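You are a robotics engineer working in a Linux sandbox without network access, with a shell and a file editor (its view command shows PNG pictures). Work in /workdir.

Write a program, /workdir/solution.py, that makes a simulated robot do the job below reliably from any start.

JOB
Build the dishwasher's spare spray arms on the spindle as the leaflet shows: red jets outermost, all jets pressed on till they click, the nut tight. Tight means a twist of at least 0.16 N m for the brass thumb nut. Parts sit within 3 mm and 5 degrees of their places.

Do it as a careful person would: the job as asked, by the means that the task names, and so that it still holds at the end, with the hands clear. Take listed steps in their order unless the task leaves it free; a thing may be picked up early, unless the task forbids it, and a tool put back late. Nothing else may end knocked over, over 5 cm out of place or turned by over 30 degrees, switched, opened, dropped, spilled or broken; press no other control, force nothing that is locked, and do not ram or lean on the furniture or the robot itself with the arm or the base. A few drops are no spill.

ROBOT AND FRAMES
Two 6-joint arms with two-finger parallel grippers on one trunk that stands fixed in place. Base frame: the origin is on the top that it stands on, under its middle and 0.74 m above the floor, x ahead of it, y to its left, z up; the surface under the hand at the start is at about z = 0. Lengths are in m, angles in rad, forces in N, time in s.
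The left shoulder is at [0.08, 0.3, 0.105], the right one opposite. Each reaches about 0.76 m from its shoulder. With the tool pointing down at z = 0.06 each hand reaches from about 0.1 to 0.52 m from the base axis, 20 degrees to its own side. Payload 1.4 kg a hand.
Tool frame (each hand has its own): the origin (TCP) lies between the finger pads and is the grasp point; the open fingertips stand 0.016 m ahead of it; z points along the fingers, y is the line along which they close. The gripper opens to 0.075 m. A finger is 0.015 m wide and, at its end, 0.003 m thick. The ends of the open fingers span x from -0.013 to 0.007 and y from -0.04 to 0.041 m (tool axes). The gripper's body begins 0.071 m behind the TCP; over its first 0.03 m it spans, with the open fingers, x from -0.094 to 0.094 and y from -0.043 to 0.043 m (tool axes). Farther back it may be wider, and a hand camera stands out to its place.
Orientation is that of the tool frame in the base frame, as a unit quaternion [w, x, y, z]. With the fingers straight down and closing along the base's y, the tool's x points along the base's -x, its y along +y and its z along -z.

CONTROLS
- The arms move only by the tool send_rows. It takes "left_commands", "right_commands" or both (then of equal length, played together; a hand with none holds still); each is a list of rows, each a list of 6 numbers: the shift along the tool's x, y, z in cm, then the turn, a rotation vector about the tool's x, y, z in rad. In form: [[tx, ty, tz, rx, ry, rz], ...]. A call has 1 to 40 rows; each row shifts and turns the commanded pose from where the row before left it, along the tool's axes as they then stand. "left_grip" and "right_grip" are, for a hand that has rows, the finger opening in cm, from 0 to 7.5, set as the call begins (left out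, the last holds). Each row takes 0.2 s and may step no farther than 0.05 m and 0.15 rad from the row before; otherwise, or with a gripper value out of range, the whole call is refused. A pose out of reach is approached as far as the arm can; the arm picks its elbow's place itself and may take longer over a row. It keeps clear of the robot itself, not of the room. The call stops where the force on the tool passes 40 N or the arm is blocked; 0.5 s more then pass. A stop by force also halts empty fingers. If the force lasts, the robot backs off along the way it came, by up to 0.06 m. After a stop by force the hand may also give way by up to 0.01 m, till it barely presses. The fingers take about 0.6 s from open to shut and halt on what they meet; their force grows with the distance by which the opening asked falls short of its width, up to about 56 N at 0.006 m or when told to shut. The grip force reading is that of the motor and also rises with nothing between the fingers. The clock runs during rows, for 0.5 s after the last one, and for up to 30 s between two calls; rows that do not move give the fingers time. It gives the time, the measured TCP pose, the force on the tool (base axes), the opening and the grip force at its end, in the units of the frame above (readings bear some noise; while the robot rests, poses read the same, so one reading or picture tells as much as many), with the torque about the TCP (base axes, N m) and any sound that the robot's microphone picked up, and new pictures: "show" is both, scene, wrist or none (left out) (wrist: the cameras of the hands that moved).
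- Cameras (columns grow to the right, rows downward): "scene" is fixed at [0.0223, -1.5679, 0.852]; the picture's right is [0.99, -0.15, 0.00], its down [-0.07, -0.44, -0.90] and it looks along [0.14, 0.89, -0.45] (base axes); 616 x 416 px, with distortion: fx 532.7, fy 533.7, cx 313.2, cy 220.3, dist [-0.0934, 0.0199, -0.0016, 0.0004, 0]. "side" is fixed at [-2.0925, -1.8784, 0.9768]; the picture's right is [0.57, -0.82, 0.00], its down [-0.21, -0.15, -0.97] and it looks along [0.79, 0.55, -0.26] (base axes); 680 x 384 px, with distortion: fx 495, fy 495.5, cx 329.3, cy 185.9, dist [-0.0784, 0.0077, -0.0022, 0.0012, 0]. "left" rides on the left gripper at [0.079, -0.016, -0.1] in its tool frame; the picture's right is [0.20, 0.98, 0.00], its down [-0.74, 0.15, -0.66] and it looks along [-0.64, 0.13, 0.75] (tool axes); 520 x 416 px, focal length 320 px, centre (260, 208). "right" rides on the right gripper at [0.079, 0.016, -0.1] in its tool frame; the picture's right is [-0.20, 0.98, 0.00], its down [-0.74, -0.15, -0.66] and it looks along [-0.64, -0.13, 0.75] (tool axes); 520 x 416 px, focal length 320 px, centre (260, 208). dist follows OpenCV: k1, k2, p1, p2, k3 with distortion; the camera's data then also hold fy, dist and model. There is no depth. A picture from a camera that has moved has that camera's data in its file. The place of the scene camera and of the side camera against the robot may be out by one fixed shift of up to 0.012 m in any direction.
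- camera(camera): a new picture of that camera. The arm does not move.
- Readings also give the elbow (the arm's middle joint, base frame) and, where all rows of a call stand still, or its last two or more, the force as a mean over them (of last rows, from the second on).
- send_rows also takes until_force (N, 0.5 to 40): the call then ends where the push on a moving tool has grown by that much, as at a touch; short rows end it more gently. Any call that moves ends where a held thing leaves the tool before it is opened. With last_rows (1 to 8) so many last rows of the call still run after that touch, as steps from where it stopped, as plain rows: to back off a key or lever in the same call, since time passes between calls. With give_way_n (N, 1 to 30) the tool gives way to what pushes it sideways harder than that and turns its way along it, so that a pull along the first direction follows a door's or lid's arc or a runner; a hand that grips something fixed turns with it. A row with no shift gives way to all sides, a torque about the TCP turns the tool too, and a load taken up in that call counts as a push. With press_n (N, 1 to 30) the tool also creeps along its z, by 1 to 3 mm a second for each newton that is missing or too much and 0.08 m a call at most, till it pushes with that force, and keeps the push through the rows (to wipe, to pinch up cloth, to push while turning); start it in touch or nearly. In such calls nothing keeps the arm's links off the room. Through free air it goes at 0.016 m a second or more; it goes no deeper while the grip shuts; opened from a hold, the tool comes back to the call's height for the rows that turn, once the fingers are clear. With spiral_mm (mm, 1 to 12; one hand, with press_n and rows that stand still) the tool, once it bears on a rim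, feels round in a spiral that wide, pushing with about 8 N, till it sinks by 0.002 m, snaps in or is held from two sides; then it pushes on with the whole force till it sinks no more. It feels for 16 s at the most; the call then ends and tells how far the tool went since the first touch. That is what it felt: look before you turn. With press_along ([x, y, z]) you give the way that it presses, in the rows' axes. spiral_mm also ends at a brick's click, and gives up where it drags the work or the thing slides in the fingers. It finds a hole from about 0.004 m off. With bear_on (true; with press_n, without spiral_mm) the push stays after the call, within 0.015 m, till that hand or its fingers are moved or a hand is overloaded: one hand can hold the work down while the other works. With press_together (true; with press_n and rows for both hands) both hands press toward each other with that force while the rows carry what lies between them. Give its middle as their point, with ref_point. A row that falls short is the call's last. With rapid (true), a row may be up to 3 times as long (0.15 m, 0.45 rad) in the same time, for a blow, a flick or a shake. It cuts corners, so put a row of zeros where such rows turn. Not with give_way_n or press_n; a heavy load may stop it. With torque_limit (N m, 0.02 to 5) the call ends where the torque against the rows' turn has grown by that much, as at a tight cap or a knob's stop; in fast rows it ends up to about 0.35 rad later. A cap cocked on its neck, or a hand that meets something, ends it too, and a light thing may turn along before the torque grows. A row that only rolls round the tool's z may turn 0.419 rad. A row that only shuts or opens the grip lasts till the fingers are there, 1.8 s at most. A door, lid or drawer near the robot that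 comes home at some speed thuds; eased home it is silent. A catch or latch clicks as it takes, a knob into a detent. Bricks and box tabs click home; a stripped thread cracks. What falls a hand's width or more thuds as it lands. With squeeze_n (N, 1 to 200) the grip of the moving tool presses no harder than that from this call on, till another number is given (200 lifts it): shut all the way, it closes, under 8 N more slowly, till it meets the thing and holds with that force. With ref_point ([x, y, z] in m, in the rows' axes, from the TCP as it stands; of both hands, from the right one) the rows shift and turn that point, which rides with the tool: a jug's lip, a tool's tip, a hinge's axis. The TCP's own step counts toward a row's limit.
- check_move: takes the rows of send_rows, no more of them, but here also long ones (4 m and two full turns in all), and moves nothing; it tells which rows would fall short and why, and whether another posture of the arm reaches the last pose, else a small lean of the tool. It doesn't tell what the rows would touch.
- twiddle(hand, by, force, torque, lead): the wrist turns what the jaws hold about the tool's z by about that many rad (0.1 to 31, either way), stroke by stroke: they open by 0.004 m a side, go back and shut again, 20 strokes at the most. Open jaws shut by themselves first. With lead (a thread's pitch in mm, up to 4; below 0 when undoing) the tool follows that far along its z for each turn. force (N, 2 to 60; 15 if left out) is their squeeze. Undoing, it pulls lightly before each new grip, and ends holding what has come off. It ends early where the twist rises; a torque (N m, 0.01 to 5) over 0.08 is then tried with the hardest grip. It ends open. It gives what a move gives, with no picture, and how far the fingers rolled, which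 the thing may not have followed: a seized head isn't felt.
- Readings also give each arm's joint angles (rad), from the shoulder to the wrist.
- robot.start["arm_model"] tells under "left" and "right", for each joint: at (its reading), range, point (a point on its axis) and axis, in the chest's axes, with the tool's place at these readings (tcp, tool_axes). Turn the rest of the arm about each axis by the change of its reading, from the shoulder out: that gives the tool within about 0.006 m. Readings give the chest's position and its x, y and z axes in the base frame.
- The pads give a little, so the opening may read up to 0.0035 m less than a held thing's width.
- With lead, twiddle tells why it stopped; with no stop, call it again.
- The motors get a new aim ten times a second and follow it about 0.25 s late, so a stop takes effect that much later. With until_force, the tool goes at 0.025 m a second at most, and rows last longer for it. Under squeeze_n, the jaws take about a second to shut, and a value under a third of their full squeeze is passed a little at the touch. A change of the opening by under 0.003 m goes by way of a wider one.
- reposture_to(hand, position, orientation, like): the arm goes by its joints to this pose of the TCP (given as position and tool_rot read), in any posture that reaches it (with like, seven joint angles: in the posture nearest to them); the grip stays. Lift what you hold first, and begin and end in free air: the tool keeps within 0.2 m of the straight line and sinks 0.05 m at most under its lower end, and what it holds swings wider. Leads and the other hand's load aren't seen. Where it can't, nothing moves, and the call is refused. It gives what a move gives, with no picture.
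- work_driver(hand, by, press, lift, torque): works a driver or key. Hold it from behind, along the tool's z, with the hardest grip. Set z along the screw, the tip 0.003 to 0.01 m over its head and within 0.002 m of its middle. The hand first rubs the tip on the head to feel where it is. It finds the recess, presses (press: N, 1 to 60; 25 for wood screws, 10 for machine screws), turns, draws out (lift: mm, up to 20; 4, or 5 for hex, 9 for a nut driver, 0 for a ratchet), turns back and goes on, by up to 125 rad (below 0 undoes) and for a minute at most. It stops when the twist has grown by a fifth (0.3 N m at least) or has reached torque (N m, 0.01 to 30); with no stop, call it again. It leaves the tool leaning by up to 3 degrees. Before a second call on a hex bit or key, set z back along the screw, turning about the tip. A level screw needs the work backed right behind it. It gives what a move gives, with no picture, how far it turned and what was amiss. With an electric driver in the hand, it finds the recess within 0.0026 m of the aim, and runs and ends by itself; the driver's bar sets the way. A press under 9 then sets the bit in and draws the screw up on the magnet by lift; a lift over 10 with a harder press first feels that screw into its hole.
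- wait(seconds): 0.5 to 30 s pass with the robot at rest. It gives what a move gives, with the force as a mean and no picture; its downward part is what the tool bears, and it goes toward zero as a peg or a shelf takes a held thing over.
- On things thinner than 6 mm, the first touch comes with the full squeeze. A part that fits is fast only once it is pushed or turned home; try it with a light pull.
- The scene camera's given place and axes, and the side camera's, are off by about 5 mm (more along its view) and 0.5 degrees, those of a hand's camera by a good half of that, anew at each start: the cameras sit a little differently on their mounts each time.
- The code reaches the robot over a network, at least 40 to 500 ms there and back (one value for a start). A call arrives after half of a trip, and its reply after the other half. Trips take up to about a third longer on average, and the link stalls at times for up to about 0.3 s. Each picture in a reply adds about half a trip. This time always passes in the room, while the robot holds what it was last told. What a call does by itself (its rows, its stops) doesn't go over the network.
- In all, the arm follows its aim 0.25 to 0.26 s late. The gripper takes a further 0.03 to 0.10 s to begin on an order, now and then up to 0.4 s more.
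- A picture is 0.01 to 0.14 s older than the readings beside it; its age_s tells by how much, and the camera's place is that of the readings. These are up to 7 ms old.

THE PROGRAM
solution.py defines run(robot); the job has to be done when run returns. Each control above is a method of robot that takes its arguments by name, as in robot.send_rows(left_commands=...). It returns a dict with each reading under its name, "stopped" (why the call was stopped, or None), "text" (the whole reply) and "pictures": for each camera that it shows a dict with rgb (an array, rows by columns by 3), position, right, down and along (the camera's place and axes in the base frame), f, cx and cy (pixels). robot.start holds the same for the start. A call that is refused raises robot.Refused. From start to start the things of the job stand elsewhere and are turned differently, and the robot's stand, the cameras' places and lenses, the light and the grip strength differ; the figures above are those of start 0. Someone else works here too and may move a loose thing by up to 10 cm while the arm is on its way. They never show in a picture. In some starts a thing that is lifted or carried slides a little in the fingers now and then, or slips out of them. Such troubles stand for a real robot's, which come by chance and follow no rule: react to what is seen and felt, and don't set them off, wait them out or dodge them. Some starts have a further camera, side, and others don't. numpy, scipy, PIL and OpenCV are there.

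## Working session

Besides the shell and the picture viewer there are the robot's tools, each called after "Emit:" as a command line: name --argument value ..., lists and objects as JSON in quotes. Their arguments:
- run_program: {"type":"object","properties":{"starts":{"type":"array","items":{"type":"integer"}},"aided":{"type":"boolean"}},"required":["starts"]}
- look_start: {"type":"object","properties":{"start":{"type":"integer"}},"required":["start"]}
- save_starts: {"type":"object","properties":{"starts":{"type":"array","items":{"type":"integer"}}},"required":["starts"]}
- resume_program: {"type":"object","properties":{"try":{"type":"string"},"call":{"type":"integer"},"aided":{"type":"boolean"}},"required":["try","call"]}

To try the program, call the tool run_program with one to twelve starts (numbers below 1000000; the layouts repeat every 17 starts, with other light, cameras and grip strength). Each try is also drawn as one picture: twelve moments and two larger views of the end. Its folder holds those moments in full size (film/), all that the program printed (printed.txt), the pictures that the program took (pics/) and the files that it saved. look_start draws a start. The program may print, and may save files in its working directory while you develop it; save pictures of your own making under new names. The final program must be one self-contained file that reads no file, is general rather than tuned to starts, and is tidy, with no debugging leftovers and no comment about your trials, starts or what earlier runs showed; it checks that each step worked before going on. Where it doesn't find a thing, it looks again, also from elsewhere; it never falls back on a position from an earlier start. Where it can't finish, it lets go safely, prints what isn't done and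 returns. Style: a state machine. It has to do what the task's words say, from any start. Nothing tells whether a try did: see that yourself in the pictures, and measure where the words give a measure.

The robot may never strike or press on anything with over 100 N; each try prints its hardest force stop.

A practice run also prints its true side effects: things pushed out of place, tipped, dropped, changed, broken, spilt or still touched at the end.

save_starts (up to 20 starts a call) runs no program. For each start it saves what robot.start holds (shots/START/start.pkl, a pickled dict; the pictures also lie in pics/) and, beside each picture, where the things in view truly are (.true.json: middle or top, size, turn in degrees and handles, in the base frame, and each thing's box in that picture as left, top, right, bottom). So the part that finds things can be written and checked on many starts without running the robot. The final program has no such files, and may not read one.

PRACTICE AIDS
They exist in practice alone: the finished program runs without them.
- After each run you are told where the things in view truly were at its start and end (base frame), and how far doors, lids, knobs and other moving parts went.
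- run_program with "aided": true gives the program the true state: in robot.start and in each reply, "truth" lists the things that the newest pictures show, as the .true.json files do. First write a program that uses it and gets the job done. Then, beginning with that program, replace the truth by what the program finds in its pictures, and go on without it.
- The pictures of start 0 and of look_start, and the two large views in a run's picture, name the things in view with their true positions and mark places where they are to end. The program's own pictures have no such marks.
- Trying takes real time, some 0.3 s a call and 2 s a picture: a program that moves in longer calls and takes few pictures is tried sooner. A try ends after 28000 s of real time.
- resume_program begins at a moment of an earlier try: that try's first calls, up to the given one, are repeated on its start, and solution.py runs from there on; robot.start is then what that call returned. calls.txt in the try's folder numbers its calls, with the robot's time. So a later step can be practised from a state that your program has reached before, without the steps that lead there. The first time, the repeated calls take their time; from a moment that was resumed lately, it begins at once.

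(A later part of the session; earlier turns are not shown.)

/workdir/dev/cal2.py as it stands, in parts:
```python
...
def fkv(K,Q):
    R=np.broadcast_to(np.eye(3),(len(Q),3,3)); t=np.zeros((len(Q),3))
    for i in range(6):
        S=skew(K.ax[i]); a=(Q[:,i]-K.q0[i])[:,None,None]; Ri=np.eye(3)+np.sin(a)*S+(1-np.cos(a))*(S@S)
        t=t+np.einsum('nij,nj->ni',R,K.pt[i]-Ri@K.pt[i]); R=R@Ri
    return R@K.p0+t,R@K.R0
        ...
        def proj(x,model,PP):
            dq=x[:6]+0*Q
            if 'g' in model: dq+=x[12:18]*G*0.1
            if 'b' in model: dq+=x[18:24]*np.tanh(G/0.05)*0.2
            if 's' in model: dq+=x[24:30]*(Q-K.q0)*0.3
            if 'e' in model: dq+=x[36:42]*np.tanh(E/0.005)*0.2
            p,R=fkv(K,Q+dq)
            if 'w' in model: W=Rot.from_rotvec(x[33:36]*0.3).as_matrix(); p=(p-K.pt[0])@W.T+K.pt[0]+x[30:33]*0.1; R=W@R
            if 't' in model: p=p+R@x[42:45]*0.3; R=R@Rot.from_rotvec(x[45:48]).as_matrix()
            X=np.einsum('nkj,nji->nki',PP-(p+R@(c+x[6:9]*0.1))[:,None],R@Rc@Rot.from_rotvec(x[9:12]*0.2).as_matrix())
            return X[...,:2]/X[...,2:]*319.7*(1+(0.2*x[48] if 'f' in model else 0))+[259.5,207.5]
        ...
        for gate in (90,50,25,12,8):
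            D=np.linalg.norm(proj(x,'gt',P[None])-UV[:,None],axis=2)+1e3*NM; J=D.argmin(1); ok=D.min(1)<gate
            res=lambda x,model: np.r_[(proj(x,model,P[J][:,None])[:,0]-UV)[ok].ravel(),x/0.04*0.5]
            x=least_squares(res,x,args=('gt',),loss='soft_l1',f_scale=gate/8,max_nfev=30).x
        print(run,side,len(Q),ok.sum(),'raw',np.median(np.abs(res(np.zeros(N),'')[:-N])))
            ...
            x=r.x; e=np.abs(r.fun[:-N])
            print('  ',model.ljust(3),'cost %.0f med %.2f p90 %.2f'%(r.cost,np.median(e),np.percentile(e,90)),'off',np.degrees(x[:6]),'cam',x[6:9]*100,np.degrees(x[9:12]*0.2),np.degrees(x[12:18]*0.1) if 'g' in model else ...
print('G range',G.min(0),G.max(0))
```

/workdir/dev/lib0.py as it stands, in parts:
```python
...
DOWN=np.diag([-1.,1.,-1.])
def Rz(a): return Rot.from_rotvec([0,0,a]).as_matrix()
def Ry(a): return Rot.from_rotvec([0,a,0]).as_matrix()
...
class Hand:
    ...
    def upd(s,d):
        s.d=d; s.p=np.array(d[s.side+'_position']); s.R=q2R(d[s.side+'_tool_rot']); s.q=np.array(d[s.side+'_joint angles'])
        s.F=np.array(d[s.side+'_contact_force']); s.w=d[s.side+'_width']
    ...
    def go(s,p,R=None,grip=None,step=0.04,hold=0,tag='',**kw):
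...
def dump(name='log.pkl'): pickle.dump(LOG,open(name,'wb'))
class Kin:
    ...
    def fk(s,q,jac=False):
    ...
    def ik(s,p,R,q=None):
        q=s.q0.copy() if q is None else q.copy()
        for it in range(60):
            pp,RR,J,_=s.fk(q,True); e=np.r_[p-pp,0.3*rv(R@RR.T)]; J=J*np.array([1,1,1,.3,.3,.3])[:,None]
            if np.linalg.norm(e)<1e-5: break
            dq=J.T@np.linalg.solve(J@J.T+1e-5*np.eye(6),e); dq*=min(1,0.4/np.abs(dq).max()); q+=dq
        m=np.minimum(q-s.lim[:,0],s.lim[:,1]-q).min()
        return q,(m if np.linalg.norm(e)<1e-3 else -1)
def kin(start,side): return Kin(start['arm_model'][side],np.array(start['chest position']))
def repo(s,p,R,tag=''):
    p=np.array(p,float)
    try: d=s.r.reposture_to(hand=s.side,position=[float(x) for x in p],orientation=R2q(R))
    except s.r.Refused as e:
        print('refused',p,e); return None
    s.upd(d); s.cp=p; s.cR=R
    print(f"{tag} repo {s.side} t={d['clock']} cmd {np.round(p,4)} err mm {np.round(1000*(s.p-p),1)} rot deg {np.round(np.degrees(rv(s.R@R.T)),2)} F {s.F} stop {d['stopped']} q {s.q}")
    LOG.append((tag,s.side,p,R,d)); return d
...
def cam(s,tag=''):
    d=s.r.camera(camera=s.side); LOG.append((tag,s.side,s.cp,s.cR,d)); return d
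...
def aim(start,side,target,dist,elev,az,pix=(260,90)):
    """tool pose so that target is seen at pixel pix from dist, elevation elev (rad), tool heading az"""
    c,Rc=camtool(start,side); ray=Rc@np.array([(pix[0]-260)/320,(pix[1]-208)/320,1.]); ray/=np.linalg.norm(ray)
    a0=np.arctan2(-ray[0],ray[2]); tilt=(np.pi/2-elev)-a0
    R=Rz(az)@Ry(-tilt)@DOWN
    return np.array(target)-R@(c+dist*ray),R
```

```bash
cd /workdir; python3 - <<'E'
s=open('dev/cal2.py').read()
s=s.replace("            p,R=fkv(K,Q+dq)\n","            if 'E' in model: dq+=x[36:42]*E/0.015*0.2\n            if 'k' in model: dq+=x[49]*G*0.1*np.array([0,1,1,0,0,0])+x[50]*G*0.3*np.array([0,0,0,1,1,1])\n            p,R=fkv(K,Q+dq)\n            if 'p' in model: p=p+x[30:33]\n")
s=s.replace("+x[30:33]*0.1;","+x[30:33];").replace("x[30:33]*100,","x[30:33]*1000,").replace("if 'w' in model else ''","if 'w' in model or 'p' in model else ''").replace("if 'e' in model else ''","if 'e' in model.lower() else ''").replace("proj(x,'gt'","proj(x,'pe'").replace("args=('gt',)","args=('pe',)")
s=s.replace("if 'f' in model else '')","if 'f' in model else '',np.degrees(x[49:51]*[.1,.3]) if 'k' in model else '')").replace("x[6:9]*0.1","x[6:9]*0.2").replace("x[6:9]*100","x[6:9]*200")
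open('dev/cal2.py','w').write(s)
E
export OMP_NUM_THREADS=1; python3 dev/cal2.py p,pe,pE,pke,we,gbpe,pkes runs/007_start9 runs/007_start4 runs/007_start16 | sed 's/  */ /g'
```

```text
runs/007_start9 left 74 63 raw 4.35953623446683
 p cost 53 med 0.74 p90 1.84 off [ 0.14 0.04 0.32 -1.39 -0.44 0.82] cam [-3.41 0.27 -4.92] [ 0. 0. -0.04] [-2.19 3.39 -4.04 0. 0. 0. ] 
 pe cost 28 med 0.48 p90 1.23 off [-0.17 0.14 -0. -1.06 -0.64 0.65] cam [-1.52 -0.97 -2.67] [-0.25 0.14 0.1 ] [-2.22 1.96 -2.74 -0. -0. 0. ] [-0.25 -0.11 -0.06 -0.06 -0.11 -0.06] 
 pE cost 29 med 0.50 p90 1.30 off [-0.2 0.15 -0.25 -0.81 -0.66 0.62] cam [-1.5 -0.98 -2.4 ] [-0.27 0.14 0.1 ] [-2.15 1.89 -3.57 -0. -0. -0. ] [-0.62 -0.11 -0.05 -0.06 -0.16 -0.14] 
 pke cost 27 med 0.45 p90 1.19 off [-0.19 -0.8 0.11 -1.17 -0.61 0.63] cam [-2.6 -0.74 -2.1 ] [-0.05 0.13 0.09] [-1.93 1.4 -3.98 0. 0. -0. ] [-0.24 -0.11 -0.05 -0.05 -0.12 -0.06] [0.05 0.07]
 we cost 16 med 0.31 p90 0.86 off [-0.24 0.71 -0.2 -1. -0.57 0.64] cam [-0.85 -0.02 -2.31] [-0.38 -0.03 -0.06] [-3.7 0.88 -3.46 0.44 -0.95 0.02] [-0.26 -0.04 -0.01 -0.06 -0.11 -0.06] 
 gbpe cost 26 med 0.44 p90 1.14 off [-0.2 -0.67 0.36 -1.29 -0.63 0.61] cam [-2.63 -0.83 -2.86] [-0.12 0.13 0.09] [-0. 0.05 0.03 0.08 -0.25 -0.07] [-0. -0.03 0.01 -0.01 0.04 -0.02] [-1.91 1.39 -3.94 -0. -0. 0. ] [-0.25 -0.11 -0.06 -0.05 -0.12 -0.06] 
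 pkes cost 25 med 0.46 p90 1.08 off [-0.13 -0.71 -1.67 -0.27 -0.61 0.63] cam [-2.44 -1. -2.39] [-0.09 0.15 0.11] [-0.12 -0.23 0.95 0.38 0.02 0.1 ] [-2.84 2.33 -6.19 0. 0. -0. ] [-0.23 -0.12 -0.07 -0.04 -0.12 -0.08] [ 0.12 -0.03]
runs/007_start9 right 97 93 raw 10.394827333984757
 p cost 93 med 0.72 p90 2.14 off [-0.25 0.43 0.76 -3.94 -0.87 -4.56] cam [ 7.23 0.14 -7.02] [-0.09 0.02 -0.15] [-11.03 1.02 1.74 0. 0. 0. ] 
 pe cost 57 med 0.51 p90 1.53 off [-0.41 0.27 -0.19 -3.08 -0.99 -4.6 ] cam [ 6.11 0.91 -3.9 ] [ 0.05 -0.12 -0.29] [-12.5 0.9 -0.11 0. -0. 0. ] [-0.17 0.03 -0.02 -0.07 -0.15 -0.05] 
 pE cost 57 med 0.50 p90 1.46 off [-0.36 0.21 -0.09 -3.15 -0.96 -4.57] cam [ 5.95 0.76 -4.09] [ 0.08 -0.1 -0.27] [-12.45 0.78 -0.15 0. -0. 0. ] [-0.36 0.03 -0.04 -0.07 -0.22 -0.05] 
 pke cost 48 med 0.50 p90 1.38 off [-0.44 -1.16 0.68 -4.12 -0.96 -4.59] cam [ 4.24 1.04 -3.12] [ 0.48 -0.2 -0.37] [-12.34 1.39 3.26 0. 0. -0. ] [-0.19 -0.03 -0.03 -0.03 -0.16 -0.11] [0.11 0.21]
 we cost 34 med 0.39 p90 1.09 off [-0.59 -0.34 -0.24 -2.87 -1.03 -4.66] cam [ 4.7 0.09 -3.11] [ 0.38 -0.05 -0.21] [-13.63 2.72 -1.14 -0.93 -0.27 -0.05] [-0.19 0.03 -0.01 -0.06 -0.14 -0.07] 
 gbpe cost 46 med 0.50 p90 1.27 off [-0.45 -1.08 -0.78 -3.65 -0.95 -4.57] cam [ 4.49 1.2 -2.72] [ 0.5 -0.23 -0.41] [ 0. 0.11 0.29 -0. 0.15 -0.01] [ 0. -0.04 -0.03 0. 0.07 0.06] [-12.52 1.45 1.6 0. -0. -0. ] [-0.18 -0.04 -0.03 -0.03 -0.15 -0.12] 
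 pkes cost 45 med 0.49 p90 1.21 off [-0.49 -1.05 -0.91 -2.44 -0.97 -4.63] cam [4.26 1.13 3.18] [ 0.5 -0.21 -0.39] [ 0.18 1.01 0.43 -1.25 -1.8 0.14] [-11.54 1.44 1.82 0. -0. 0. ] [-0.19 -0.04 -0.03 -0.04 -0.15 -0.12] [0.1 0.24]
runs/007_start4 left 100 99 raw 9.608603351538491
 p cost 88 med 0.71 p90 1.86 off [-0.02 1.03 0.66 1.2 -0.53 0.87] cam [ 5.61 -0.82 -13.31] [0.27 0.24 0.16] [9.49 1.62 0.26 0. 0. 0. ] 
 pe cost 56 med 0.53 p90 1.40 off [ 0.04 0.88 -0.3 2.11 -0.49 0.88] cam [ 6.91 -0.71 -10.75] [0.01 0.17 0.1 ] [ 9.55 1.82 -3.1 0. -0. 0. ] [-0.1 -0.14 -0.08 -0.11 -0.1 -0.07] 
 pE cost 59 med 0.55 p90 1.37 off [-0.01 0.84 -0.3 2.14 -0.48 0.84] cam [ 6.83 -0.59 -10.41] [0.02 0.15 0.08] [ 9.62 1.38 -2.82 0. -0. -0. ] [-0.22 -0.13 -0.08 -0.13 -0.14 -0.14] 
 pke cost 53 med 0.53 p90 1.31 off [ 0.01 -0.14 -0.35 2.06 -0.5 0.85] cam [ 6.18 -1.05 -10.95] [0.09 0.25 0.17] [ 9.82 1.44 -5.25 -0. -0. -0. ] [-0.1 -0.15 -0.07 -0.12 -0.1 -0.09] [ 0.07 -0.03]
 we cost 45 med 0.46 p90 1.30 off [-0.14 1.21 -0.62 2.35 -0.51 0.79] cam [ 6.94 0.49 -10.54] [ 0.01 -0.01 -0.06] [ 8.29 0.44 -7.61 0.19 -1.03 0.01] [-0.12 -0.13 -0.08 -0.12 -0.09 -0.06] 
 gbpe cost 51 med 0.54 p90 1.31 off [-0.02 0.05 -0.35 1.99 -0.53 0.84] cam [ 6.12 -1.12 -11.34] [0.01 0.24 0.16] [-0. 0.05 0.09 -0.11 -0.4 -0.18] [ 0. 0. -0.01 0.03 0.04 -0.04] [ 9.8 1.37 -4.74 0. 0. 0. ] [-0.1 -0.14 -0.06 -0.11 -0.11 -0.07] 
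 pkes cost 50 med 0.48 p90 1.29 off [ 0.07 -0.33 -3.47 4.42 -0.5 0.85] cam [ 5.29 -1.23 -5.85] [0.09 0.27 0.19] [-0.25 -1.35 0.11 -2.18 -1.92 0.12] [ 9.01 1.94 -9.53 0. 0. 0. ] [-0.09 -0.15 -0.07 -0.12 -0.11 -0.06] [ 0.14 -0.43]
runs/007_start4 right 82 80 raw 11.349536537063273
 p cost 91 med 0.90 p90 2.15 off [ 0.18 1.08 2.25 0.31 0.26 -1.12] cam [ 5.68 -1.56 -9.42] [-0.43 0.26 0.19] [13.76 0.84 4.12 0. 0. 0. ] 
 pe cost 65 med 0.67 p90 1.79 off [ 0.06 0.79 1.41 1.34 0.06 -1.26] cam [ 5.98 -0. -4.58] [-0.61 0.08 0.01] [13.93 0.48 3.76 -0. -0. 0. ] [-0.09 0.04 -0.01 -0.05 -0.2 -0. ] 
 pE cost 64 med 0.62 p90 1.88 off [-0.01 0.85 1.26 1.43 0.1 -1.32] cam [ 5.58 -0.52 -4.09] [-0.49 0.16 0.09] [13.56 0.71 4.11 -0. -0. -0. ] [-0.19 0.01 -0.04 -0.1 -0.22 0.01] 
 pke cost 61 med 0.66 p90 1.76 off [ 0.04 -0.49 1.39 1.03 0.14 -1.26] cam [ 5.11 0.13 -3.06] [-0.34 0.03 -0.04] [13.87 0.97 4.05 -0. -0. 0. ] [-0.08 -0.05 -0.04 -0.06 -0.22 -0. ] [0.1 0.24]
 we cost 38 med 0.48 p90 1.21 off [-0.23 1.46 0.43 1.98 -0.04 -1.23] cam [ 5.67 -0.83 -4.21] [-0.47 0.17 0.09] [10.73 2.1 -4.08 -0.53 -1.93 -0.02] [-0.09 0. -0.01 -0.03 -0.18 -0.11] 
 gbpe cost 59 med 0.64 p90 1.68 off [ 0.02 -0.48 1.01 1.05 0.14 -1.25] cam [ 5.05 0.48 -3.37] [-0.31 -0.05 -0.11] [ 0. 0.11 0.15 0.01 0.01 -0.05] [-0. -0.02 0.04 0.09 0.08 0.01] [13.67 1.17 3.78 0. 0. -0. ] [-0.08 -0.08 -0.04 -0.06 -0.22 0.03] 
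 pkes cost 56 med 0.64 p90 1.71 off [-0.05 -0.75 -1.12 3.26 0.12 -1.26] cam [ 4.18 0.65 -1.44] [-0.28 -0.05 -0.11] [ 0.4 1.56 1.16 -0.8 -0.56 -0.06] [15.63 1.41 -4.41 0. 0. -0. ] [-0.09 -0.09 -0.06 -0.07 -0.22 0. ] [0.15 0.02]
runs/007_start16 left 104 104 raw 29.7987087731261
 p cost 127 med 0.93 p90 2.42 off [ 0.33 0.76 -0.46 7.89 1.46 -1.2 ] cam [ 3.62 -1.98 -5.1 ] [-0.9 -0.08 0.01] [ 32.06 -5.31 -14.54 0. 0. 0. ] 
 pe cost 73 med 0.59 p90 1.61 off [ 0.4 0.95 -1.1 8.48 1.55 -1.12] cam [ 4.58 -2.68 -3.4 ] [-1.08 -0.02 0.06] [ 32.29 -5.73 -14.94 -0. 0. 0. ] [-0.23 -0.13 -0.04 -0.06 -0.1 0.03] 
 pE cost 73 med 0.55 p90 1.72 off [ 0.33 0.92 -0.97 8.41 1.52 -1.19] cam [ 4.87 -2.79 -3.23] [-1.14 -0.01 0.07] [ 32.51 -6.13 -14.42 -0. -0. -0. ] [-0.45 -0.16 -0.06 -0.08 -0.16 0. ] 
 pke cost 71 med 0.62 p90 1.59 off [ 0.39 0.15 -0.91 8.15 1.56 -1.13] cam [ 3.46 -2.74 -3.02] [-0.84 0.03 0.1 ] [ 32.35 -5.98 -14.15 -0. 0. -0. ] [-0.22 -0.13 -0.03 -0.05 -0.11 0.02] [0.06 0.08]
 we cost 57 med 0.49 p90 1.46 off [ 0.25 0.31 -1.23 8.73 1.57 -1.16] cam [ 3.26 -1.59 -3.72] [-0.74 -0.16 -0.07] [ 31.58 -6.83 -16.98 0.81 -0.29 -0.02] [-0.22 -0.11 -0.04 -0.07 -0.09 0.01] 
 gbpe cost 67 med 0.57 p90 1.48 off [ 0.4 0.1 0.53 7.37 1.49 -1.15] cam [ 3.94 -2.7 -2.5 ] [-0.79 0.02 0.1 ] [ 0. 0.06 -0.08 -0.02 0.15 -0.03] [-0. 0. 0.02 0.14 0.07 -0.03] [ 32.61 -5.65 -10.32 0. -0. -0. ] [-0.22 -0.12 -0.02 -0.03 -0.1 0.01] 
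 pkes cost 69 med 0.62 p90 1.59 off [ 0.38 0.75 -0.94 8.53 1.54 -1.16] cam [ 3.71 -2.53 2.38] [-0.77 0.01 0.09] [ 0.03 0.77 -0.24 -1.01 -1.57 0.08] [ 32.49 -6.09 -11.02 0. -0. 0. ] [-0.22 -0.13 -0.03 -0.06 -0.11 -0. ] [-0.02 0.32]
runs/007_start16 right 124 122 raw 2.3870244229289668
 p cost 97 med 0.63 p90 1.92 off [ 0.4 0.6 0.53 -0.63 0.84 -0.42] cam [ 3.34 -0.87 -6.89] [-0.09 0.07 0.06] [2.69 0.85 0.01 0. 0. 0. ] 
 pe cost 59 med 0.44 p90 1.32 off [ 0.52 0.49 0.22 -0.23 0.78 -0.35] cam [ 2.84 0.7 -3.59] [-0.17 -0.13 -0.14] [ 2.74 0.41 0.83 -0. -0. -0. ] [-0.21 -0. -0.02 0.01 -0.1 -0.07] 
 pE cost 58 med 0.48 p90 1.34 off [ 0.56 0.44 0.06 -0. 0.78 -0.33] cam [ 2.67 0.85 -2.52] [-0.16 -0.16 -0.16] [3.09 0.09 1.1 0. 0. 0. ] [-0.35 -0.02 -0.03 0.01 -0.14 -0.19] 
 pke cost 45 med 0.36 p90 1.21 off [ 0.48 -0.7 -0.04 0.16 0.67 -0.36] cam [ 0.84 0.8 -6.88] [-0.02 -0.2 -0.2 ] [ 4.23 1.14 -6.1 0. -0. 0. ] [-0.21 -0.02 -0.02 -0.01 -0.09 -0.1 ] [ 0.08 -0.38]
 we cost 36 med 0.37 p90 0.99 off [ 0.19 0.77 0.1 -0.26 0.71 -0.5 ] cam [ 2.42 -1.09 -4.03] [-0.02 0.08 0.05] [ 0.5 1.99 -2.72 -0.22 -0.9 0.02] [-0.2 -0.02 -0.03 -0.01 -0.08 -0.06] 
 gbpe cost 41 med 0.34 p90 1.13 off [ 0.43 -0.95 1.35 -0.58 0.71 -0.39] cam [ 1.28 0.71 -5.24] [ 0.2 -0.22 -0.22] [-0. 0.09 -0.07 -0.04 -0.06 0.03] [-0. -0.04 0.05 0.02 0.09 -0.01] [ 3.83 1.47 -2.15 0. 0. -0. ] [-0.2 -0.02 -0.01 -0.01 -0.08 -0.1 ] 
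 pkes cost 42 med 0.32 p90 1.07 off [ 0.43 0.4 -0.34 1.01 0.7 -0.39] cam [ 0.85 0.83 -3.43] [ 0.06 -0.21 -0.21] [ 0.12 2.53 0.43 -1.16 -0.83 -0.11] [ 4.6 1.56 -7.47 0. -0. 0. ] [-0.21 -0.03 -0.02 -0.01 -0.08 -0.08] [-0.05 -0.18]
G range [ 0. 2.12 4.93 -0.25 -0.39 -0.15] [0. 8.14 5.79 0.74 0.43 0.1 ]
```

```bash
cd /workdir
python3 - <<'E'
import sys; sys.path.insert(0,'dev')
from lib0 import *
np.set_printoptions(precision=2,suppress=True,linewidth=200)
o=pickle.load(open('runs/005_start9/out.pkl','rb')); K=kin(pickle.load(open('shots/9/start.pkl','rb')),'right')
E=np.array([x[2]-x[4] for x in o]); T=np.array([K.fk(x[4],True)[2].T@np.r_[x[7],x[8]] for x in o])
for j in range(6):
    a=np.polyfit(E[:,j],T[:,j],1); print(j,a,np.std(T[:,j]-np.polyval(a,E[:,j])),np.std(T[:,j]), 'q noise',1000*np.std([x[3][j]-x[4][j] for x in o]))
E
cat dev/lib0.py > solution.py; cat >> solution.py <<'E'
def run(robot):
    H=Hand(robot,'right'); K=kin(robot.start,'right')
    p0=np.array([0.36,-0.2,0.10]); R0=Rz(0.3)@Ry(-0.2)@DOWN
    H.repo(p0,R0)
    q0,_=K.ik(p0,R0)
    out=[]
    B=np.array([6,18,10,16,11,11])*1e-3
    def path(qs,tag,qt):
        rows=[]
        for q in qs:
            p,R=K.fk(q); rows+=H.rows(p,R,0.049,0.149); H.cp=p;H.cR=R
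        H.upd(robot.send_rows(right_commands=rows))
        qm,_=K.ik(H.p,H.R,q0); out.append((tag,qt,qm,K.fk(qt)[0],H.p,H.F,H.d['clock']))
        return qm
    rng=np.random.default_rng(0)
    pats={'a':[3,-2.6,2.2,-1.9,1.6,-1.4,1.2,-1,.8,-.6,.4,0,0],
          'b':list(np.repeat([2,-1.7,1.45,-1.25,1.1,-.95,.8,-.65,.5,-.3,0],2)),
          'c':[(-1)**k*a for k,a in enumerate(np.linspace(2.5,0.5,28))]+[0,0],
          'd':[(-1)**k*a for k,a in enumerate(np.linspace(4,0.5,16))]+[0,0],
          'e':list(np.repeat([(-1)**k*a for k,a in enumerate(np.linspace(1.6,0.4,16))],2))+[0,0]}
    for name,pat in pats.items():
        for k in range(10):
            qt,_=K.ik(p0+rng.uniform(-0.02,0.02,3),R0,q0)
            path([qt],'pre',qt)
            path([qt+a*B for a in pat],name,qt)
    pickle.dump(out,open('out.pkl','wb'))
E
```

```text
0 [-35.58   0.02] 0.16714038269118753 0.25005851366458703 q noise 0.8345526588991964
1 [5.47 0.03] 0.5629784650499062 0.5680964973933815 q noise 0.98771594502065
2 [-99.77   0.1 ] 0.6027396744069531 1.3472197804807537 q noise 1.2440332043898574
3 [45.45 -0.01] 0.7705270951298556 0.9048459177614833 q noise 1.1839195978765202
4 [ 2.99 -0.  ] 0.1396552764380991 0.14071840249868223 q noise 0.8784817666602127
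5 [-7.81  0.01] 0.039743326103309023 0.07709558191252508 q noise 0.9220115527205309
```

Emit:
run_program --starts '[9,16]'

```text
start 9: the program crashed; ended at 116 s after 43 calls; force stops 0; side effects: none; picture: runs/008_start9/film.png
truly, at the start (base frame, m): slide ring middle [0.454, 0.255, 0.008], turned 77.0 degrees; wide wash arm middle [0.14, 0.075, 0.013], turned -96.0 degrees; spacer bush middle [0.503, -0.366, 0.011], turned 35.0 degrees; thin rinse arm middle [0.508, -0.31, 0.013], turned -177.0 degrees; brass thumb nut middle [0.297, -0.047, 0.011], turned -104.0 degrees; wash jet middle [0.317, 0.088, 0.011], turned -45.0 degrees; wash jet middle [0.505, 0.083, 0.011], turned 117.0 degrees; wash jet middle [0.527, 0.22, 0.01], turned 12.0 degrees; wash jet middle [0.507, -0.084, 0.011], turned -112.0 degrees; drive jet middle [0.382, 0.014, 0.011], turned 24.0 degrees; drive jet middle [0.5, -0.126, 0.011], turned 40.0 degrees; rinse jet middle [0.367, -0.237, 0.011], turned 134.0 degrees; rinse jet middle [0.34, -0.171, 0.011], turned -174.0 degrees; rinse jet middle [0.231, -0.303, 0.011], turned 158.0 degrees; rinse jet middle [0.169, -0.264, 0.008], turned -123.0 degrees; push pin middle [0.409, 0.385, 0.024], turned -90.0 degrees
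truly, at the end (base frame, m): slide ring middle [0.454, 0.255, 0.008], turned 77.0 degrees; wide wash arm middle [0.14, 0.075, 0.013], turned -96.0 degrees; spacer bush middle [0.503, -0.366, 0.011], turned 35.0 degrees; thin rinse arm middle [0.508, -0.31, 0.013], turned -177.0 degrees; brass thumb nut middle [0.297, -0.047, 0.011], turned -104.0 degrees; wash jet middle [0.317, 0.088, 0.011], turned -45.0 degrees; wash jet middle [0.505, 0.083, 0.011], turned 117.0 degrees; wash jet middle [0.527, 0.22, 0.01], turned 12.0 degrees; wash jet middle [0.507, -0.084, 0.011], turned -112.0 degrees; drive jet middle [0.382, 0.014, 0.011], turned 24.0 degrees; drive jet middle [0.5, -0.126, 0.011], turned 40.0 degrees; rinse jet middle [0.367, -0.237, 0.011], turned 134.0 degrees; rinse jet middle [0.34, -0.171, 0.011], turned -174.0 degrees; rinse jet middle [0.231, -0.303, 0.011], turned 158.0 degrees; rinse jet middle [0.169, -0.264, 0.008], turned -123.0 degrees; push pin middle [0.409, 0.385, 0.024], turned -90.0 degrees
 repo right t=1.2 cmd [ 0.36 -0.2   0.1 ] err mm [-6.  -0.7  0.1] rot deg [-0.31  2.47  0.63] F [5.7 1.5 2.2] stop None q [0.321 0.169 0.    1.724 1.089 1.566 0.01 ]
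Traceback (most recent call last):
  File "solution.py", line 105, in run
    path([qt+a*B for a in pat],name,qt)
    ~~~~^^^^^^^^^^^^^^^^^^^^^^^^^^^^^^^
  File "solution.py", line 92, in path
    H.upd(robot.send_rows(right_commands=rows))
          ~~~~~~~~~~~~~~~^^^^^^^^^^^^^^^^^^^^^
Refused: the rows must be a list of 1 to 40 entries

start 16: the program crashed; ended at 115 s after 43 calls; force stops 0; side effects: none; picture: runs/008_start16/film.png
truly, at the start (base frame, m): slide ring middle [0.455, 0.02, 0.008], turned -131.0 degrees; wide wash arm middle [0.161, 0.242, 0.013], turned 97.0 degrees; spacer bush middle [0.337, -0.216, 0.011], turned -140.0 degrees; thin rinse arm middle [0.183, -0.151, 0.01], turned -87.0 degrees; brass thumb nut middle [0.284, -0.035, 0.011], turned 156.0 degrees; wash jet middle [0.419, 0.23, 0.011], turned -150.0 degrees; wash jet middle [0.442, 0.079, 0.011], turned 38.0 degrees; wash jet middle [0.278, 0.103, 0.011], turned 6.0 degrees; wash jet middle [0.237, 0.276, 0.011], turned 150.0 degrees; drive jet middle [0.281, 0.191, 0.011], turned -130.0 degrees; drive jet middle [0.434, -0.042, 0.011], turned 73.0 degrees; rinse jet middle [0.328, -0.032, 0.011], turned 2.0 degrees; rinse jet middle [0.478, -0.166, 0.011], turned 170.0 degrees; rinse jet middle [0.307, -0.11, 0.011], turned 103.0 degrees; rinse jet middle [0.387, -0.051, 0.011], turned 19.0 degrees; rack tag middle [0.474, 0.453, 0.02], turned -90.0 degrees
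truly, at the end (base frame, m): slide ring middle [0.455, 0.02, 0.008], turned -131.0 degrees; wide wash arm middle [0.161, 0.242, 0.013], turned 97.0 degrees; spacer bush middle [0.337, -0.216, 0.011], turned -140.0 degrees; thin rinse arm middle [0.183, -0.151, 0.01], turned -87.0 degrees; brass thumb nut middle [0.284, -0.035, 0.011], turned 156.0 degrees; wash jet middle [0.419, 0.23, 0.011], turned -150.0 degrees; wash jet middle [0.442, 0.079, 0.011], turned 38.0 degrees; wash jet middle [0.278, 0.103, 0.011], turned 6.0 degrees; wash jet middle [0.237, 0.276, 0.011], turned 150.0 degrees; drive jet middle [0.281, 0.191, 0.011], turned -130.0 degrees; drive jet middle [0.434, -0.042, 0.011], turned 73.0 degrees; rinse jet middle [0.328, -0.032, 0.011], turned 2.0 degrees; rinse jet middle [0.478, -0.166, 0.011], turned 170.0 degrees; rinse jet middle [0.307, -0.11, 0.011], turned 103.0 degrees; rinse jet middle [0.387, -0.051, 0.011], turned 19.0 degrees; rack tag middle [0.474, 0.453, 0.02], turned -90.0 degrees
 repo right t=1.2 cmd [ 0.36 -0.2   0.1 ] err mm [-7.1 -0.3  0.2] rot deg [-0.05  2.28  0.65] F [3.7 0.4 1.8] stop None q [0.323 0.162 0.    1.733 1.086 1.564 0.014]
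Traceback (most recent call last):
  File "solution.py", line 105, in run
    path([qt+a*B for a in pat],name,qt)
    ~~~~^^^^^^^^^^^^^^^^^^^^^^^^^^^^^^^
  File "solution.py", line 92, in path
    H.upd(robot.send_rows(right_commands=rows))
          ~~~~~~~~~~~~~~~^^^^^^^^^^^^^^^^^^^^^
Refused: the rows must be a list of 1 to 40 entries
```

```bash
cd /workdir; python3 - <<'E'
import pickle,numpy as np,glob
np.set_printoptions(precision=1,suppress=True,linewidth=200)
for f in sorted(glob.glob('runs/008*/out.pkl')):
  o=pickle.load(open(f,'rb'))
  for t in ('pre','a','b','c','d','e'):
    E=np.array([x[2]-x[1] for x in o if x[0]==t])*1000; P=np.array([x[4]-x[3] for x in o if x[0]==t])*1000
    print(t,'q mean',E.mean(0),'sd',E.std(0),'p mean',P.mean(0),'sd',P.std(0))
E
```

```text
(no output)
```

```bash
cd /workdir; python3 - <<'E'
s=open('solution.py').read()
s=s.replace("np.linspace(2.5,0.5,28)","np.linspace(2.0,0.5,28)").replace("np.linspace(4,0.5,16)","np.linspace(1.5,0.5,16)").replace("[3,-2.6,2.2,","[2.2,-2.2,2.2,")
s=s.replace("        H.upd(robot.send_rows(right_commands=rows))","        for i in range(0,len(rows),40): H.upd(robot.send_rows(right_commands=rows[i:i+40]))").replace("for k in range(10)","for k in range(8)")
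open('solution.py','w').write(s)
E
```

```text
(no output)
```

Emit:
run_program --starts '[9,16]'

```text
start 9: the program ran to its end; ended at 273 s after 81 calls; force stops 0; side effects: none; picture: runs/009_start9/film.png
truly, at the start (base frame, m): slide ring middle [0.454, 0.255, 0.008], turned 77.0 degrees; wide wash arm middle [0.14, 0.075, 0.013], turned -96.0 degrees; spacer bush middle [0.503, -0.366, 0.011], turned 35.0 degrees; thin rinse arm middle [0.508, -0.31, 0.013], turned -177.0 degrees; brass thumb nut middle [0.297, -0.047, 0.011], turned -104.0 degrees; wash jet middle [0.317, 0.088, 0.011], turned -45.0 degrees; wash jet middle [0.505, 0.083, 0.011], turned 117.0 degrees; wash jet middle [0.527, 0.22, 0.01], turned 12.0 degrees; wash jet middle [0.507, -0.084, 0.011], turned -112.0 degrees; drive jet middle [0.382, 0.014, 0.011], turned 24.0 degrees; drive jet middle [0.5, -0.126, 0.011], turned 40.0 degrees; rinse jet middle [0.367, -0.237, 0.011], turned 134.0 degrees; rinse jet middle [0.34, -0.171, 0.011], turned -174.0 degrees; rinse jet middle [0.231, -0.303, 0.011], turned 158.0 degrees; rinse jet middle [0.169, -0.264, 0.008], turned -123.0 degrees; push pin middle [0.409, 0.385, 0.024], turned -90.0 degrees
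truly, at the end (base frame, m): slide ring middle [0.454, 0.255, 0.008], turned 77.0 degrees; wide wash arm middle [0.14, 0.075, 0.013], turned -96.0 degrees; spacer bush middle [0.503, -0.366, 0.011], turned 35.0 degrees; thin rinse arm middle [0.508, -0.31, 0.013], turned -177.0 degrees; brass thumb nut middle [0.297, -0.047, 0.011], turned -104.0 degrees; wash jet middle [0.317, 0.088, 0.011], turned -45.0 degrees; wash jet middle [0.505, 0.083, 0.011], turned 117.0 degrees; wash jet middle [0.527, 0.22, 0.01], turned 12.0 degrees; wash jet middle [0.507, -0.084, 0.011], turned -112.0 degrees; drive jet middle [0.382, 0.014, 0.011], turned 24.0 degrees; drive jet middle [0.5, -0.126, 0.011], turned 40.0 degrees; rinse jet middle [0.367, -0.237, 0.011], turned 134.0 degrees; rinse jet middle [0.34, -0.171, 0.011], turned -174.0 degrees; rinse jet middle [0.231, -0.303, 0.011], turned 158.0 degrees; rinse jet middle [0.169, -0.264, 0.008], turned -123.0 degrees; push pin middle [0.409, 0.385, 0.024], turned -90.0 degrees
 repo right t=1.2 cmd [ 0.36 -0.2   0.1 ] err mm [-5.4 -0.7  0.3] rot deg [-0.29  2.36  0.63] F [5.6 1.5 2.3] stop None q [0.321 0.173 0.    1.721 1.091 1.566 0.01 ]

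start 16: the program ran to its end; ended at 271 s after 81 calls; force stops 0; side effects: none; picture: runs/009_start16/film.png
truly, at the start (base frame, m): slide ring middle [0.455, 0.02, 0.008], turned -131.0 degrees; wide wash arm middle [0.161, 0.242, 0.013], turned 97.0 degrees; spacer bush middle [0.337, -0.216, 0.011], turned -140.0 degrees; thin rinse arm middle [0.183, -0.151, 0.01], turned -87.0 degrees; brass thumb nut middle [0.284, -0.035, 0.011], turned 156.0 degrees; wash jet middle [0.419, 0.23, 0.011], turned -150.0 degrees; wash jet middle [0.442, 0.079, 0.011], turned 38.0 degrees; wash jet middle [0.278, 0.103, 0.011], turned 6.0 degrees; wash jet middle [0.237, 0.276, 0.011], turned 150.0 degrees; drive jet middle [0.281, 0.191, 0.011], turned -130.0 degrees; drive jet middle [0.434, -0.042, 0.011], turned 73.0 degrees; rinse jet middle [0.328, -0.032, 0.011], turned 2.0 degrees; rinse jet middle [0.478, -0.166, 0.011], turned 170.0 degrees; rinse jet middle [0.307, -0.11, 0.011], turned 103.0 degrees; rinse jet middle [0.387, -0.051, 0.011], turned 19.0 degrees; rack tag middle [0.474, 0.453, 0.02], turned -90.0 degrees
truly, at the end (base frame, m): slide ring middle [0.455, 0.02, 0.008], turned -131.0 degrees; wide wash arm middle [0.161, 0.242, 0.013], turned 97.0 degrees; spacer bush middle [0.337, -0.216, 0.011], turned -140.0 degrees; thin rinse arm middle [0.183, -0.151, 0.01], turned -87.0 degrees; brass thumb nut middle [0.284, -0.035, 0.011], turned 156.0 degrees; wash jet middle [0.419, 0.23, 0.011], turned -150.0 degrees; wash jet middle [0.442, 0.079, 0.011], turned 38.0 degrees; wash jet middle [0.278, 0.103, 0.011], turned 6.0 degrees; wash jet middle [0.237, 0.276, 0.011], turned 150.0 degrees; drive jet middle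 [0.281, 0.191, 0.011], turned -130.0 degrees; drive jet middle [0.434, -0.042, 0.011], turned 73.0 degrees; rinse jet middle [0.328, -0.032, 0.011], turned 2.0 degrees; rinse jet middle [0.478, -0.166, 0.011], turned 170.0 degrees; rinse jet middle [0.307, -0.11, 0.011], turned 103.0 degrees; rinse jet middle [0.387, -0.051, 0.011], turned 19.0 degrees; rack tag middle [0.474, 0.453, 0.02], turned -90.0 degrees
 repo right t=1.2 cmd [ 0.36 -0.2   0.1 ] err mm [-6.7 -0.5 -0.9] rot deg [-0.18  2.37  0.64] F [3.9 0.3 1.6] stop None q [0.321 0.166 0.    1.731 1.084 1.562 0.012]
```

```bash
cd /workdir; python3 - <<'E'
import pickle,numpy as np,glob
np.set_printoptions(precision=1,suppress=True,linewidth=200)
for f in sorted(glob.glob('runs/009*/out.pkl')):
  o=pickle.load(open(f,'rb'))
  for t in ('pre','a','b','c','d','e'):
    E=np.array([x[2]-x[1] for x in o if x[0]==t])*1000; P=np.array([x[4]-x[3] for x in o if x[0]==t])*1000
    print(t,'q mean',E.mean(0),'sd',E.std(0),'p mean',P.mean(0),'sd',P.std(0), np.mean([o[i][6]-o[i-1][6] for i in range(1,len(o)) if o[i][0]==t]))
E
```

```text
pre q mean [ 0.4 -0.6  8.7 -0.4  0.7  1. ] sd [ 5.  15.7 14.4 23.7  8.2 16. ] p mean [-2.  -0.6 -1.9] sd [4.3 1.8 4.6] 0.9102564102564106
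a q mean [-0.8 -3.2  3.3  2.7  0.6 -2.4] sd [1.6 3.3 3.  1.6 1.2 2.3] p mean [-1.3 -0.9  0.1] sd [0.9 0.4 0.6] 4.1
b q mean [-1.1 -0.8  4.1  2.  -0.1 -2.2] sd [2.  3.  6.1 3.8 1.  2. ] p mean [-1.4 -0.9 -0.8] sd [1.1 0.5 1.1] 5.3
c q mean [ 1.3 -2.6  4.9  0.4  1.   0.9] sd [1.2 2.4 3.4 2.8 1.2 1.6] p mean [-1.4 -0.2 -0.5] sd [0.7 0.2 0.6] 7.912500000000001
d q mean [ 1.2  0.8 10.4 -0.8  1.   2.9] sd [2.7 4.5 5.4 2.1 4.1 2.3] p mean [-2.4 -0.5 -2.9] sd [1.2 0.4 2. ] 4.325000000000003
e q mean [ 2.3 -0.6  7.  -2.3  2.1  4.1] sd [0.9 3.4 0.9 1.9 1.3 1.2] p mean [-1.4  0.1 -1.6] sd [0.5 0.3 1. ] 7.512499999999996
pre q mean [ 2.7 -0.6  8.9 -0.9  0.8  1.8] sd [ 5.6 14.7 15.1 25.9  8.  16.9] p mean [-2.2  0.1 -2. ] sd [4.6 1.8 4.5] 0.9358974358974356
a q mean [ 1.  -2.7  3.   1.1  0.6 -0.6] sd [1.4 1.1 1.3 1.2 1.6 1. ] p mean [-1.  -0.2  0. ] sd [0.5 0.5 0.6] 4.15
b q mean [ 0.6 -1.2  3.6  2.  -0.7 -0.4] sd [1.7 0.9 2.4 1.6 1.4 1.4] p mean [-1.4 -0.2 -0.6] sd [0.5 0.5 0.5] 5.324999999999998
c q mean [ 3.6 -2.2  5.6  0.7  0.9  2.2] sd [0.9 1.9 2.  1.3 1.1 1.6] p mean [-1.9  0.4 -0.8] sd [0.5 0.2 0.2] 7.962500000000002
d q mean [ 4.2  2.9 10.7  1.   2.8  5.2] sd [2.8 4.2 6.7 3.9 2.9 3.9] p mean [-3.1  0.1 -3.6] sd [1.4 0.5 1.8] 4.337500000000002
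e q mean [ 3.8 -0.8  7.6 -1.9  1.3  3.4] sd [0.8 1.9 1.9 1.3 0.7 1.3] p mean [-1.8  0.5 -1.7] sd [0.6 0.2 0.2] 7.5625
```

```bash
cd /workdir
python3 - <<'E'
import sys; sys.path.insert(0,'dev')
from lib0 import *
np.set_printoptions(precision=2,suppress=True,linewidth=200)
o=pickle.load(open('runs/005_start9/out.pkl','rb')); K=kin(pickle.load(open('shots/9/start.pkl','rb')),'right')
E=np.array([x[2]-x[4] for x in o]); W=np.array([np.r_[x[7],x[8]] for x in o])
A=np.c_[E,np.ones(len(E))]; C=np.linalg.lstsq(A,W,rcond=None)[0]; print(C.T, (W-A@C).std(0))
J=K.fk(o[0][4],True)[2]
print(J.T@C[:6].T)
print(np.linalg.inv(J.T))
print(np.linalg.pinv(J[:3].T))
E
```

```text
[[  14.3  -161.93  219.32   25.1   -10.49   17.59   -0.56]
 [-118.75  -54.79   70.4     4.68    3.9    -7.96   -0.19]
 [ -17.06   18.5   152.14   -3.22    3.6     6.09   -0.21]
 [  -0.22    0.19   -0.17    1.02    4.57    0.01    0.  ]
 [  -0.16   -0.05    0.34   -4.22    0.69    0.03    0.  ]
 [   0.87   -0.02   -0.05   -0.05    0.3     4.42   -0.  ]] [1.07 0.61 0.65 0.02 0.02 0.02]
[[-35.77   0.25  -1.54  -1.22   2.52   0.27]
 [  5.11  -4.27 -45.96  -3.57  -1.81  -1.86]
 [  9.53  39.66 -88.51 -10.11   0.68  -4.77]
 [  4.86  41.66 -46.64 -10.53   1.45  -3.02]
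 [ 19.81  -0.17   0.35   0.99  -5.72   2.32]
 [ -6.02  -0.06   0.06  -0.12  -0.16  -4.99]]
[[-0.88  3.75 -5.15  1.41  0.03 -0.88]
 [ 2.61  1.26 -1.73  0.45 -0.09  2.61]
 [ 0.   -0.24 -3.64  3.88 -0.    0.  ]
 [-0.43 -0.3   0.36 -0.37 -0.93 -0.46]
 [-0.15  0.91 -1.05  1.09 -0.31 -0.16]
 [ 0.14  0.01 -0.01  0.01  0.03 -0.86]]
[[-0.79  0.73 -1.66 -2.21  0.41 -0.11]
 [ 2.32  0.26 -0.57 -0.76 -1.23  0.33]
 [-0.01 -2.53 -1.    1.14 -0.01  0.  ]]
```

```bash
cd /workdir; cat dev/lib0.py > solution.py; cat >> solution.py <<'E'
def run(robot):
    H=Hand(robot,'right'); K=kin(robot.start,'right'); L=Hand(robot,'left'); KL=kin(robot.start,'left')
    out=[]
    import io,contextlib
    np.set_printoptions(precision=1,suppress=True,linewidth=200)
    for tilt in (0.0,0.45):
        R0=Ry(-tilt)@DOWN; p0=np.array([0.30,-0.22,0.04])
        with contextlib.redirect_stdout(io.StringIO()):
            H.repo(p0+[0,0,0.04],R0); H.go(p0,R0,grip=0,hold=4)
        q0,_=K.ik(p0,R0)
        for z in list(np.arange(0.03,-0.065,-0.01))+[-0.03,0,0.04]:
            with contextlib.redirect_stdout(io.StringIO()): d=H.go([p0[0],p0[1],z],R0,step=0.005,hold=3)
            qc,_=K.ik(H.cp,H.cR,q0); qm,_=K.ik(H.p,H.R,q0)
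            out.append((qc,qm,d['right_mean force'],d['right_wrist_torque']))
            print('%.3f'%z,H.p*1000,(qc-qm)*1000,d['right_mean force'],d['right_wrist_torque'],d['stopped'],d['right_width'],d['right_gripper_force'])
            if d['stopped']: print(d['text']); break
    with contextlib.redirect_stdout(io.StringIO()):
        H.repo([0.30,-0.22,0.14],Ry(-0.3)@DOWN)
        R=Rz(0)@DOWN; pt=np.array([0.26,-0.03,0.10])
        H.repo(pt,R); H.go(pt,R,grip=2.0,hold=4)
        for el,dist in ((5,0.22),(5,0.3)):
            p,RR=aim(robot.start,'left',pt+[0,0,0.02],dist,np.radians(el),-np.pi/2+0.3,(260,90))
            print(p,KL.ik(p,RR))
            if L.repo(p,RR): L.cam('fing')
        H.repo(pt,Rz(np.pi/2)@R); L.cam('fing')
        H.cam('w20'); H.go(pt,H.cR,grip=0,hold=4); H.cam('w0'); L.cam('fing')
    pickle.dump(out,open('out.pkl','wb')); dump()
E
```

```text
(no output)
```

Emit:
run_program --starts '[9]'

```text
start 9: the program crashed; ended at 34 s after 19 calls; force stops 2, the hardest at 46 N; side effects: none; picture: runs/010_start9/film.png
truly, at the start (base frame, m): slide ring middle [0.454, 0.255, 0.008], turned 77.0 degrees; wide wash arm middle [0.14, 0.075, 0.013], turned -96.0 degrees; spacer bush middle [0.503, -0.366, 0.011], turned 35.0 degrees; thin rinse arm middle [0.508, -0.31, 0.013], turned -177.0 degrees; brass thumb nut middle [0.297, -0.047, 0.011], turned -104.0 degrees; wash jet middle [0.317, 0.088, 0.011], turned -45.0 degrees; wash jet middle [0.505, 0.083, 0.011], turned 117.0 degrees; wash jet middle [0.527, 0.22, 0.01], turned 12.0 degrees; wash jet middle [0.507, -0.084, 0.011], turned -112.0 degrees; drive jet middle [0.382, 0.014, 0.011], turned 24.0 degrees; drive jet middle [0.5, -0.126,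 0.011], turned 40.0 degrees; rinse jet middle [0.367, -0.237, 0.011], turned 134.0 degrees; rinse jet middle [0.34, -0.171, 0.011], turned -174.0 degrees; rinse jet middle [0.231, -0.303, 0.011], turned 158.0 degrees; rinse jet middle [0.169, -0.264, 0.008], turned -123.0 degrees; push pin middle [0.409, 0.385, 0.024], turned -90.0 degrees
truly, at the end (base frame, m): slide ring middle [0.454, 0.255, 0.008], turned 77.0 degrees; wide wash arm middle [0.14, 0.075, 0.013], turned -96.0 degrees; spacer bush middle [0.503, -0.366, 0.011], turned 35.0 degrees; thin rinse arm middle [0.508, -0.31, 0.013], turned -177.0 degrees; brass thumb nut middle [0.297, -0.047, 0.011], turned -104.0 degrees; wash jet middle [0.317, 0.088, 0.011], turned -45.0 degrees; wash jet middle [0.505, 0.083, 0.011], turned 117.0 degrees; wash jet middle [0.527, 0.22, 0.01], turned 12.0 degrees; wash jet middle [0.507, -0.084, 0.011], turned -112.0 degrees; drive jet middle [0.382, 0.014, 0.011], turned 24.0 degrees; drive jet middle [0.5, -0.126, 0.011], turned 40.0 degrees; rinse jet middle [0.367, -0.237, 0.011], turned 134.0 degrees; rinse jet middle [0.34, -0.171, 0.011], turned -174.0 degrees; rinse jet middle [0.231, -0.303, 0.011], turned 158.0 degrees; rinse jet middle [0.169, -0.264, 0.008], turned -123.0 degrees; push pin middle [0.409, 0.385, 0.024], turned -90.0 degrees
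4.  -219.1   21.3    4. ] [-0.59, -0.97, 40.41] [0.07, 0.0, 0.0] stopped in row 4 (right hand): the force on the tool passed its limit at 42 N (the readings are from after the stop); the commanded pose is now the measured one 0.0 0.1
clock: 17.9
left_position: [0.3981, 0.2944, 0.117]
left_tool_rot: [-0.004, -0.001, 1.0, -0.005]
left_contact_force: [0.6, 0.0, 0.5]
left_mean force: [0.04, -0.67, 0.08]
left_wrist_torque: [0.02, -0.02, 0.01]
left_width: 0.0746
left_gripper_force: 0.1
left_joint angles: [0.01, 0.44, 0.0, 1.321, 1.389, 1.56, 0.012]
left_elbow: [0.1904, 0.3016, 0.344]
right_position: [0.3005, -0.2159, 0.019]
right_tool_rot: [0.007, -0.003, 1.0, 0.013]
right_contact_force: [-1.6, -0.3, 0.7]
right_mean force: [-0.59, -0.97, 40.41]
right_wrist_torque: [0.07, 0.0, 0.0]
right_width: 0.0
right_gripper_force: 0.1
right_joint angles: [0.276, 0.162, 0.0, 2.08, 0.878, 1.55, 0.271]
right_elbow: [0.1182, -0.2819, 0.3682]
right joints allow a turn about the tool's z of: [1.745, -2.443]
chest position: [-0.0001, -0.0, 0.1048]
chest axes: [[1.0, 0.0, 0.0], [0.0, 1.0, 0.0], [0.0, 0.0, 1.0]]
head pan, tilt: [-0.023, 1.014]
stops so far: 1, the hardest at 42 N
stopped in row 4 (right hand): the force on the tool passed its limit at 42 N (the readings are from after the stop); the commanded pose is now the measured one
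0.030 [ 301.3 -219.4   34.9] [  2.7   7.8  13.7 -14.9   6.6   7.9] [0.17, -0.21, 3.09] [-0.05, 0.08, 0.08] None 0.0 0.0
0.020 [ 301.8 -219.2   24.6] [  3.3   4.   16.2 -16.    7.2   6.2] [0.0, -0.25, 3.2] [-0.02, 0.1, 0.03] None 0.0 0.1
0.010 [ 302.  -219.    14.7] [  2.2   6.2  14.7 -14.6   5.5   3.6] [0.13, 0.05, 2.93] [-0.03, 0.07, 0.04] None 0.0 0.1
-0.000 [ 302.1 -218.7   14. ] [  1.1  27.8  40.1 -61.7   5.5   4.5] [-2.9, -0.94, 14.72] [0.03, 0.05, 0.0] None 0.0 0.0
-0.010 [ 301.4 -219.5   11.5] [   3.3   53.2   55.3 -102.1    6.     4.6] [-7.38, -1.94, 24.92] [0.06, 0.0, -0.03] None 0.0 0.0
-0.020 [ 301.5 -219.7   11.2] [   4.3   82.1   78.3 -153.9    6.4    5.5] [-12.42, -3.06, 37.25] [0.12, -0.05, -0.11] None 0.0 0.0
Traceback (most recent call last):
  File "solution.py", line 94, in run
    out.append((qc,qm,d['right_mean force'],d['right_wrist_torque']))
                      ~^^^^^^^^^^^^^^^^^^^^
KeyError: 'right_mean force'
```

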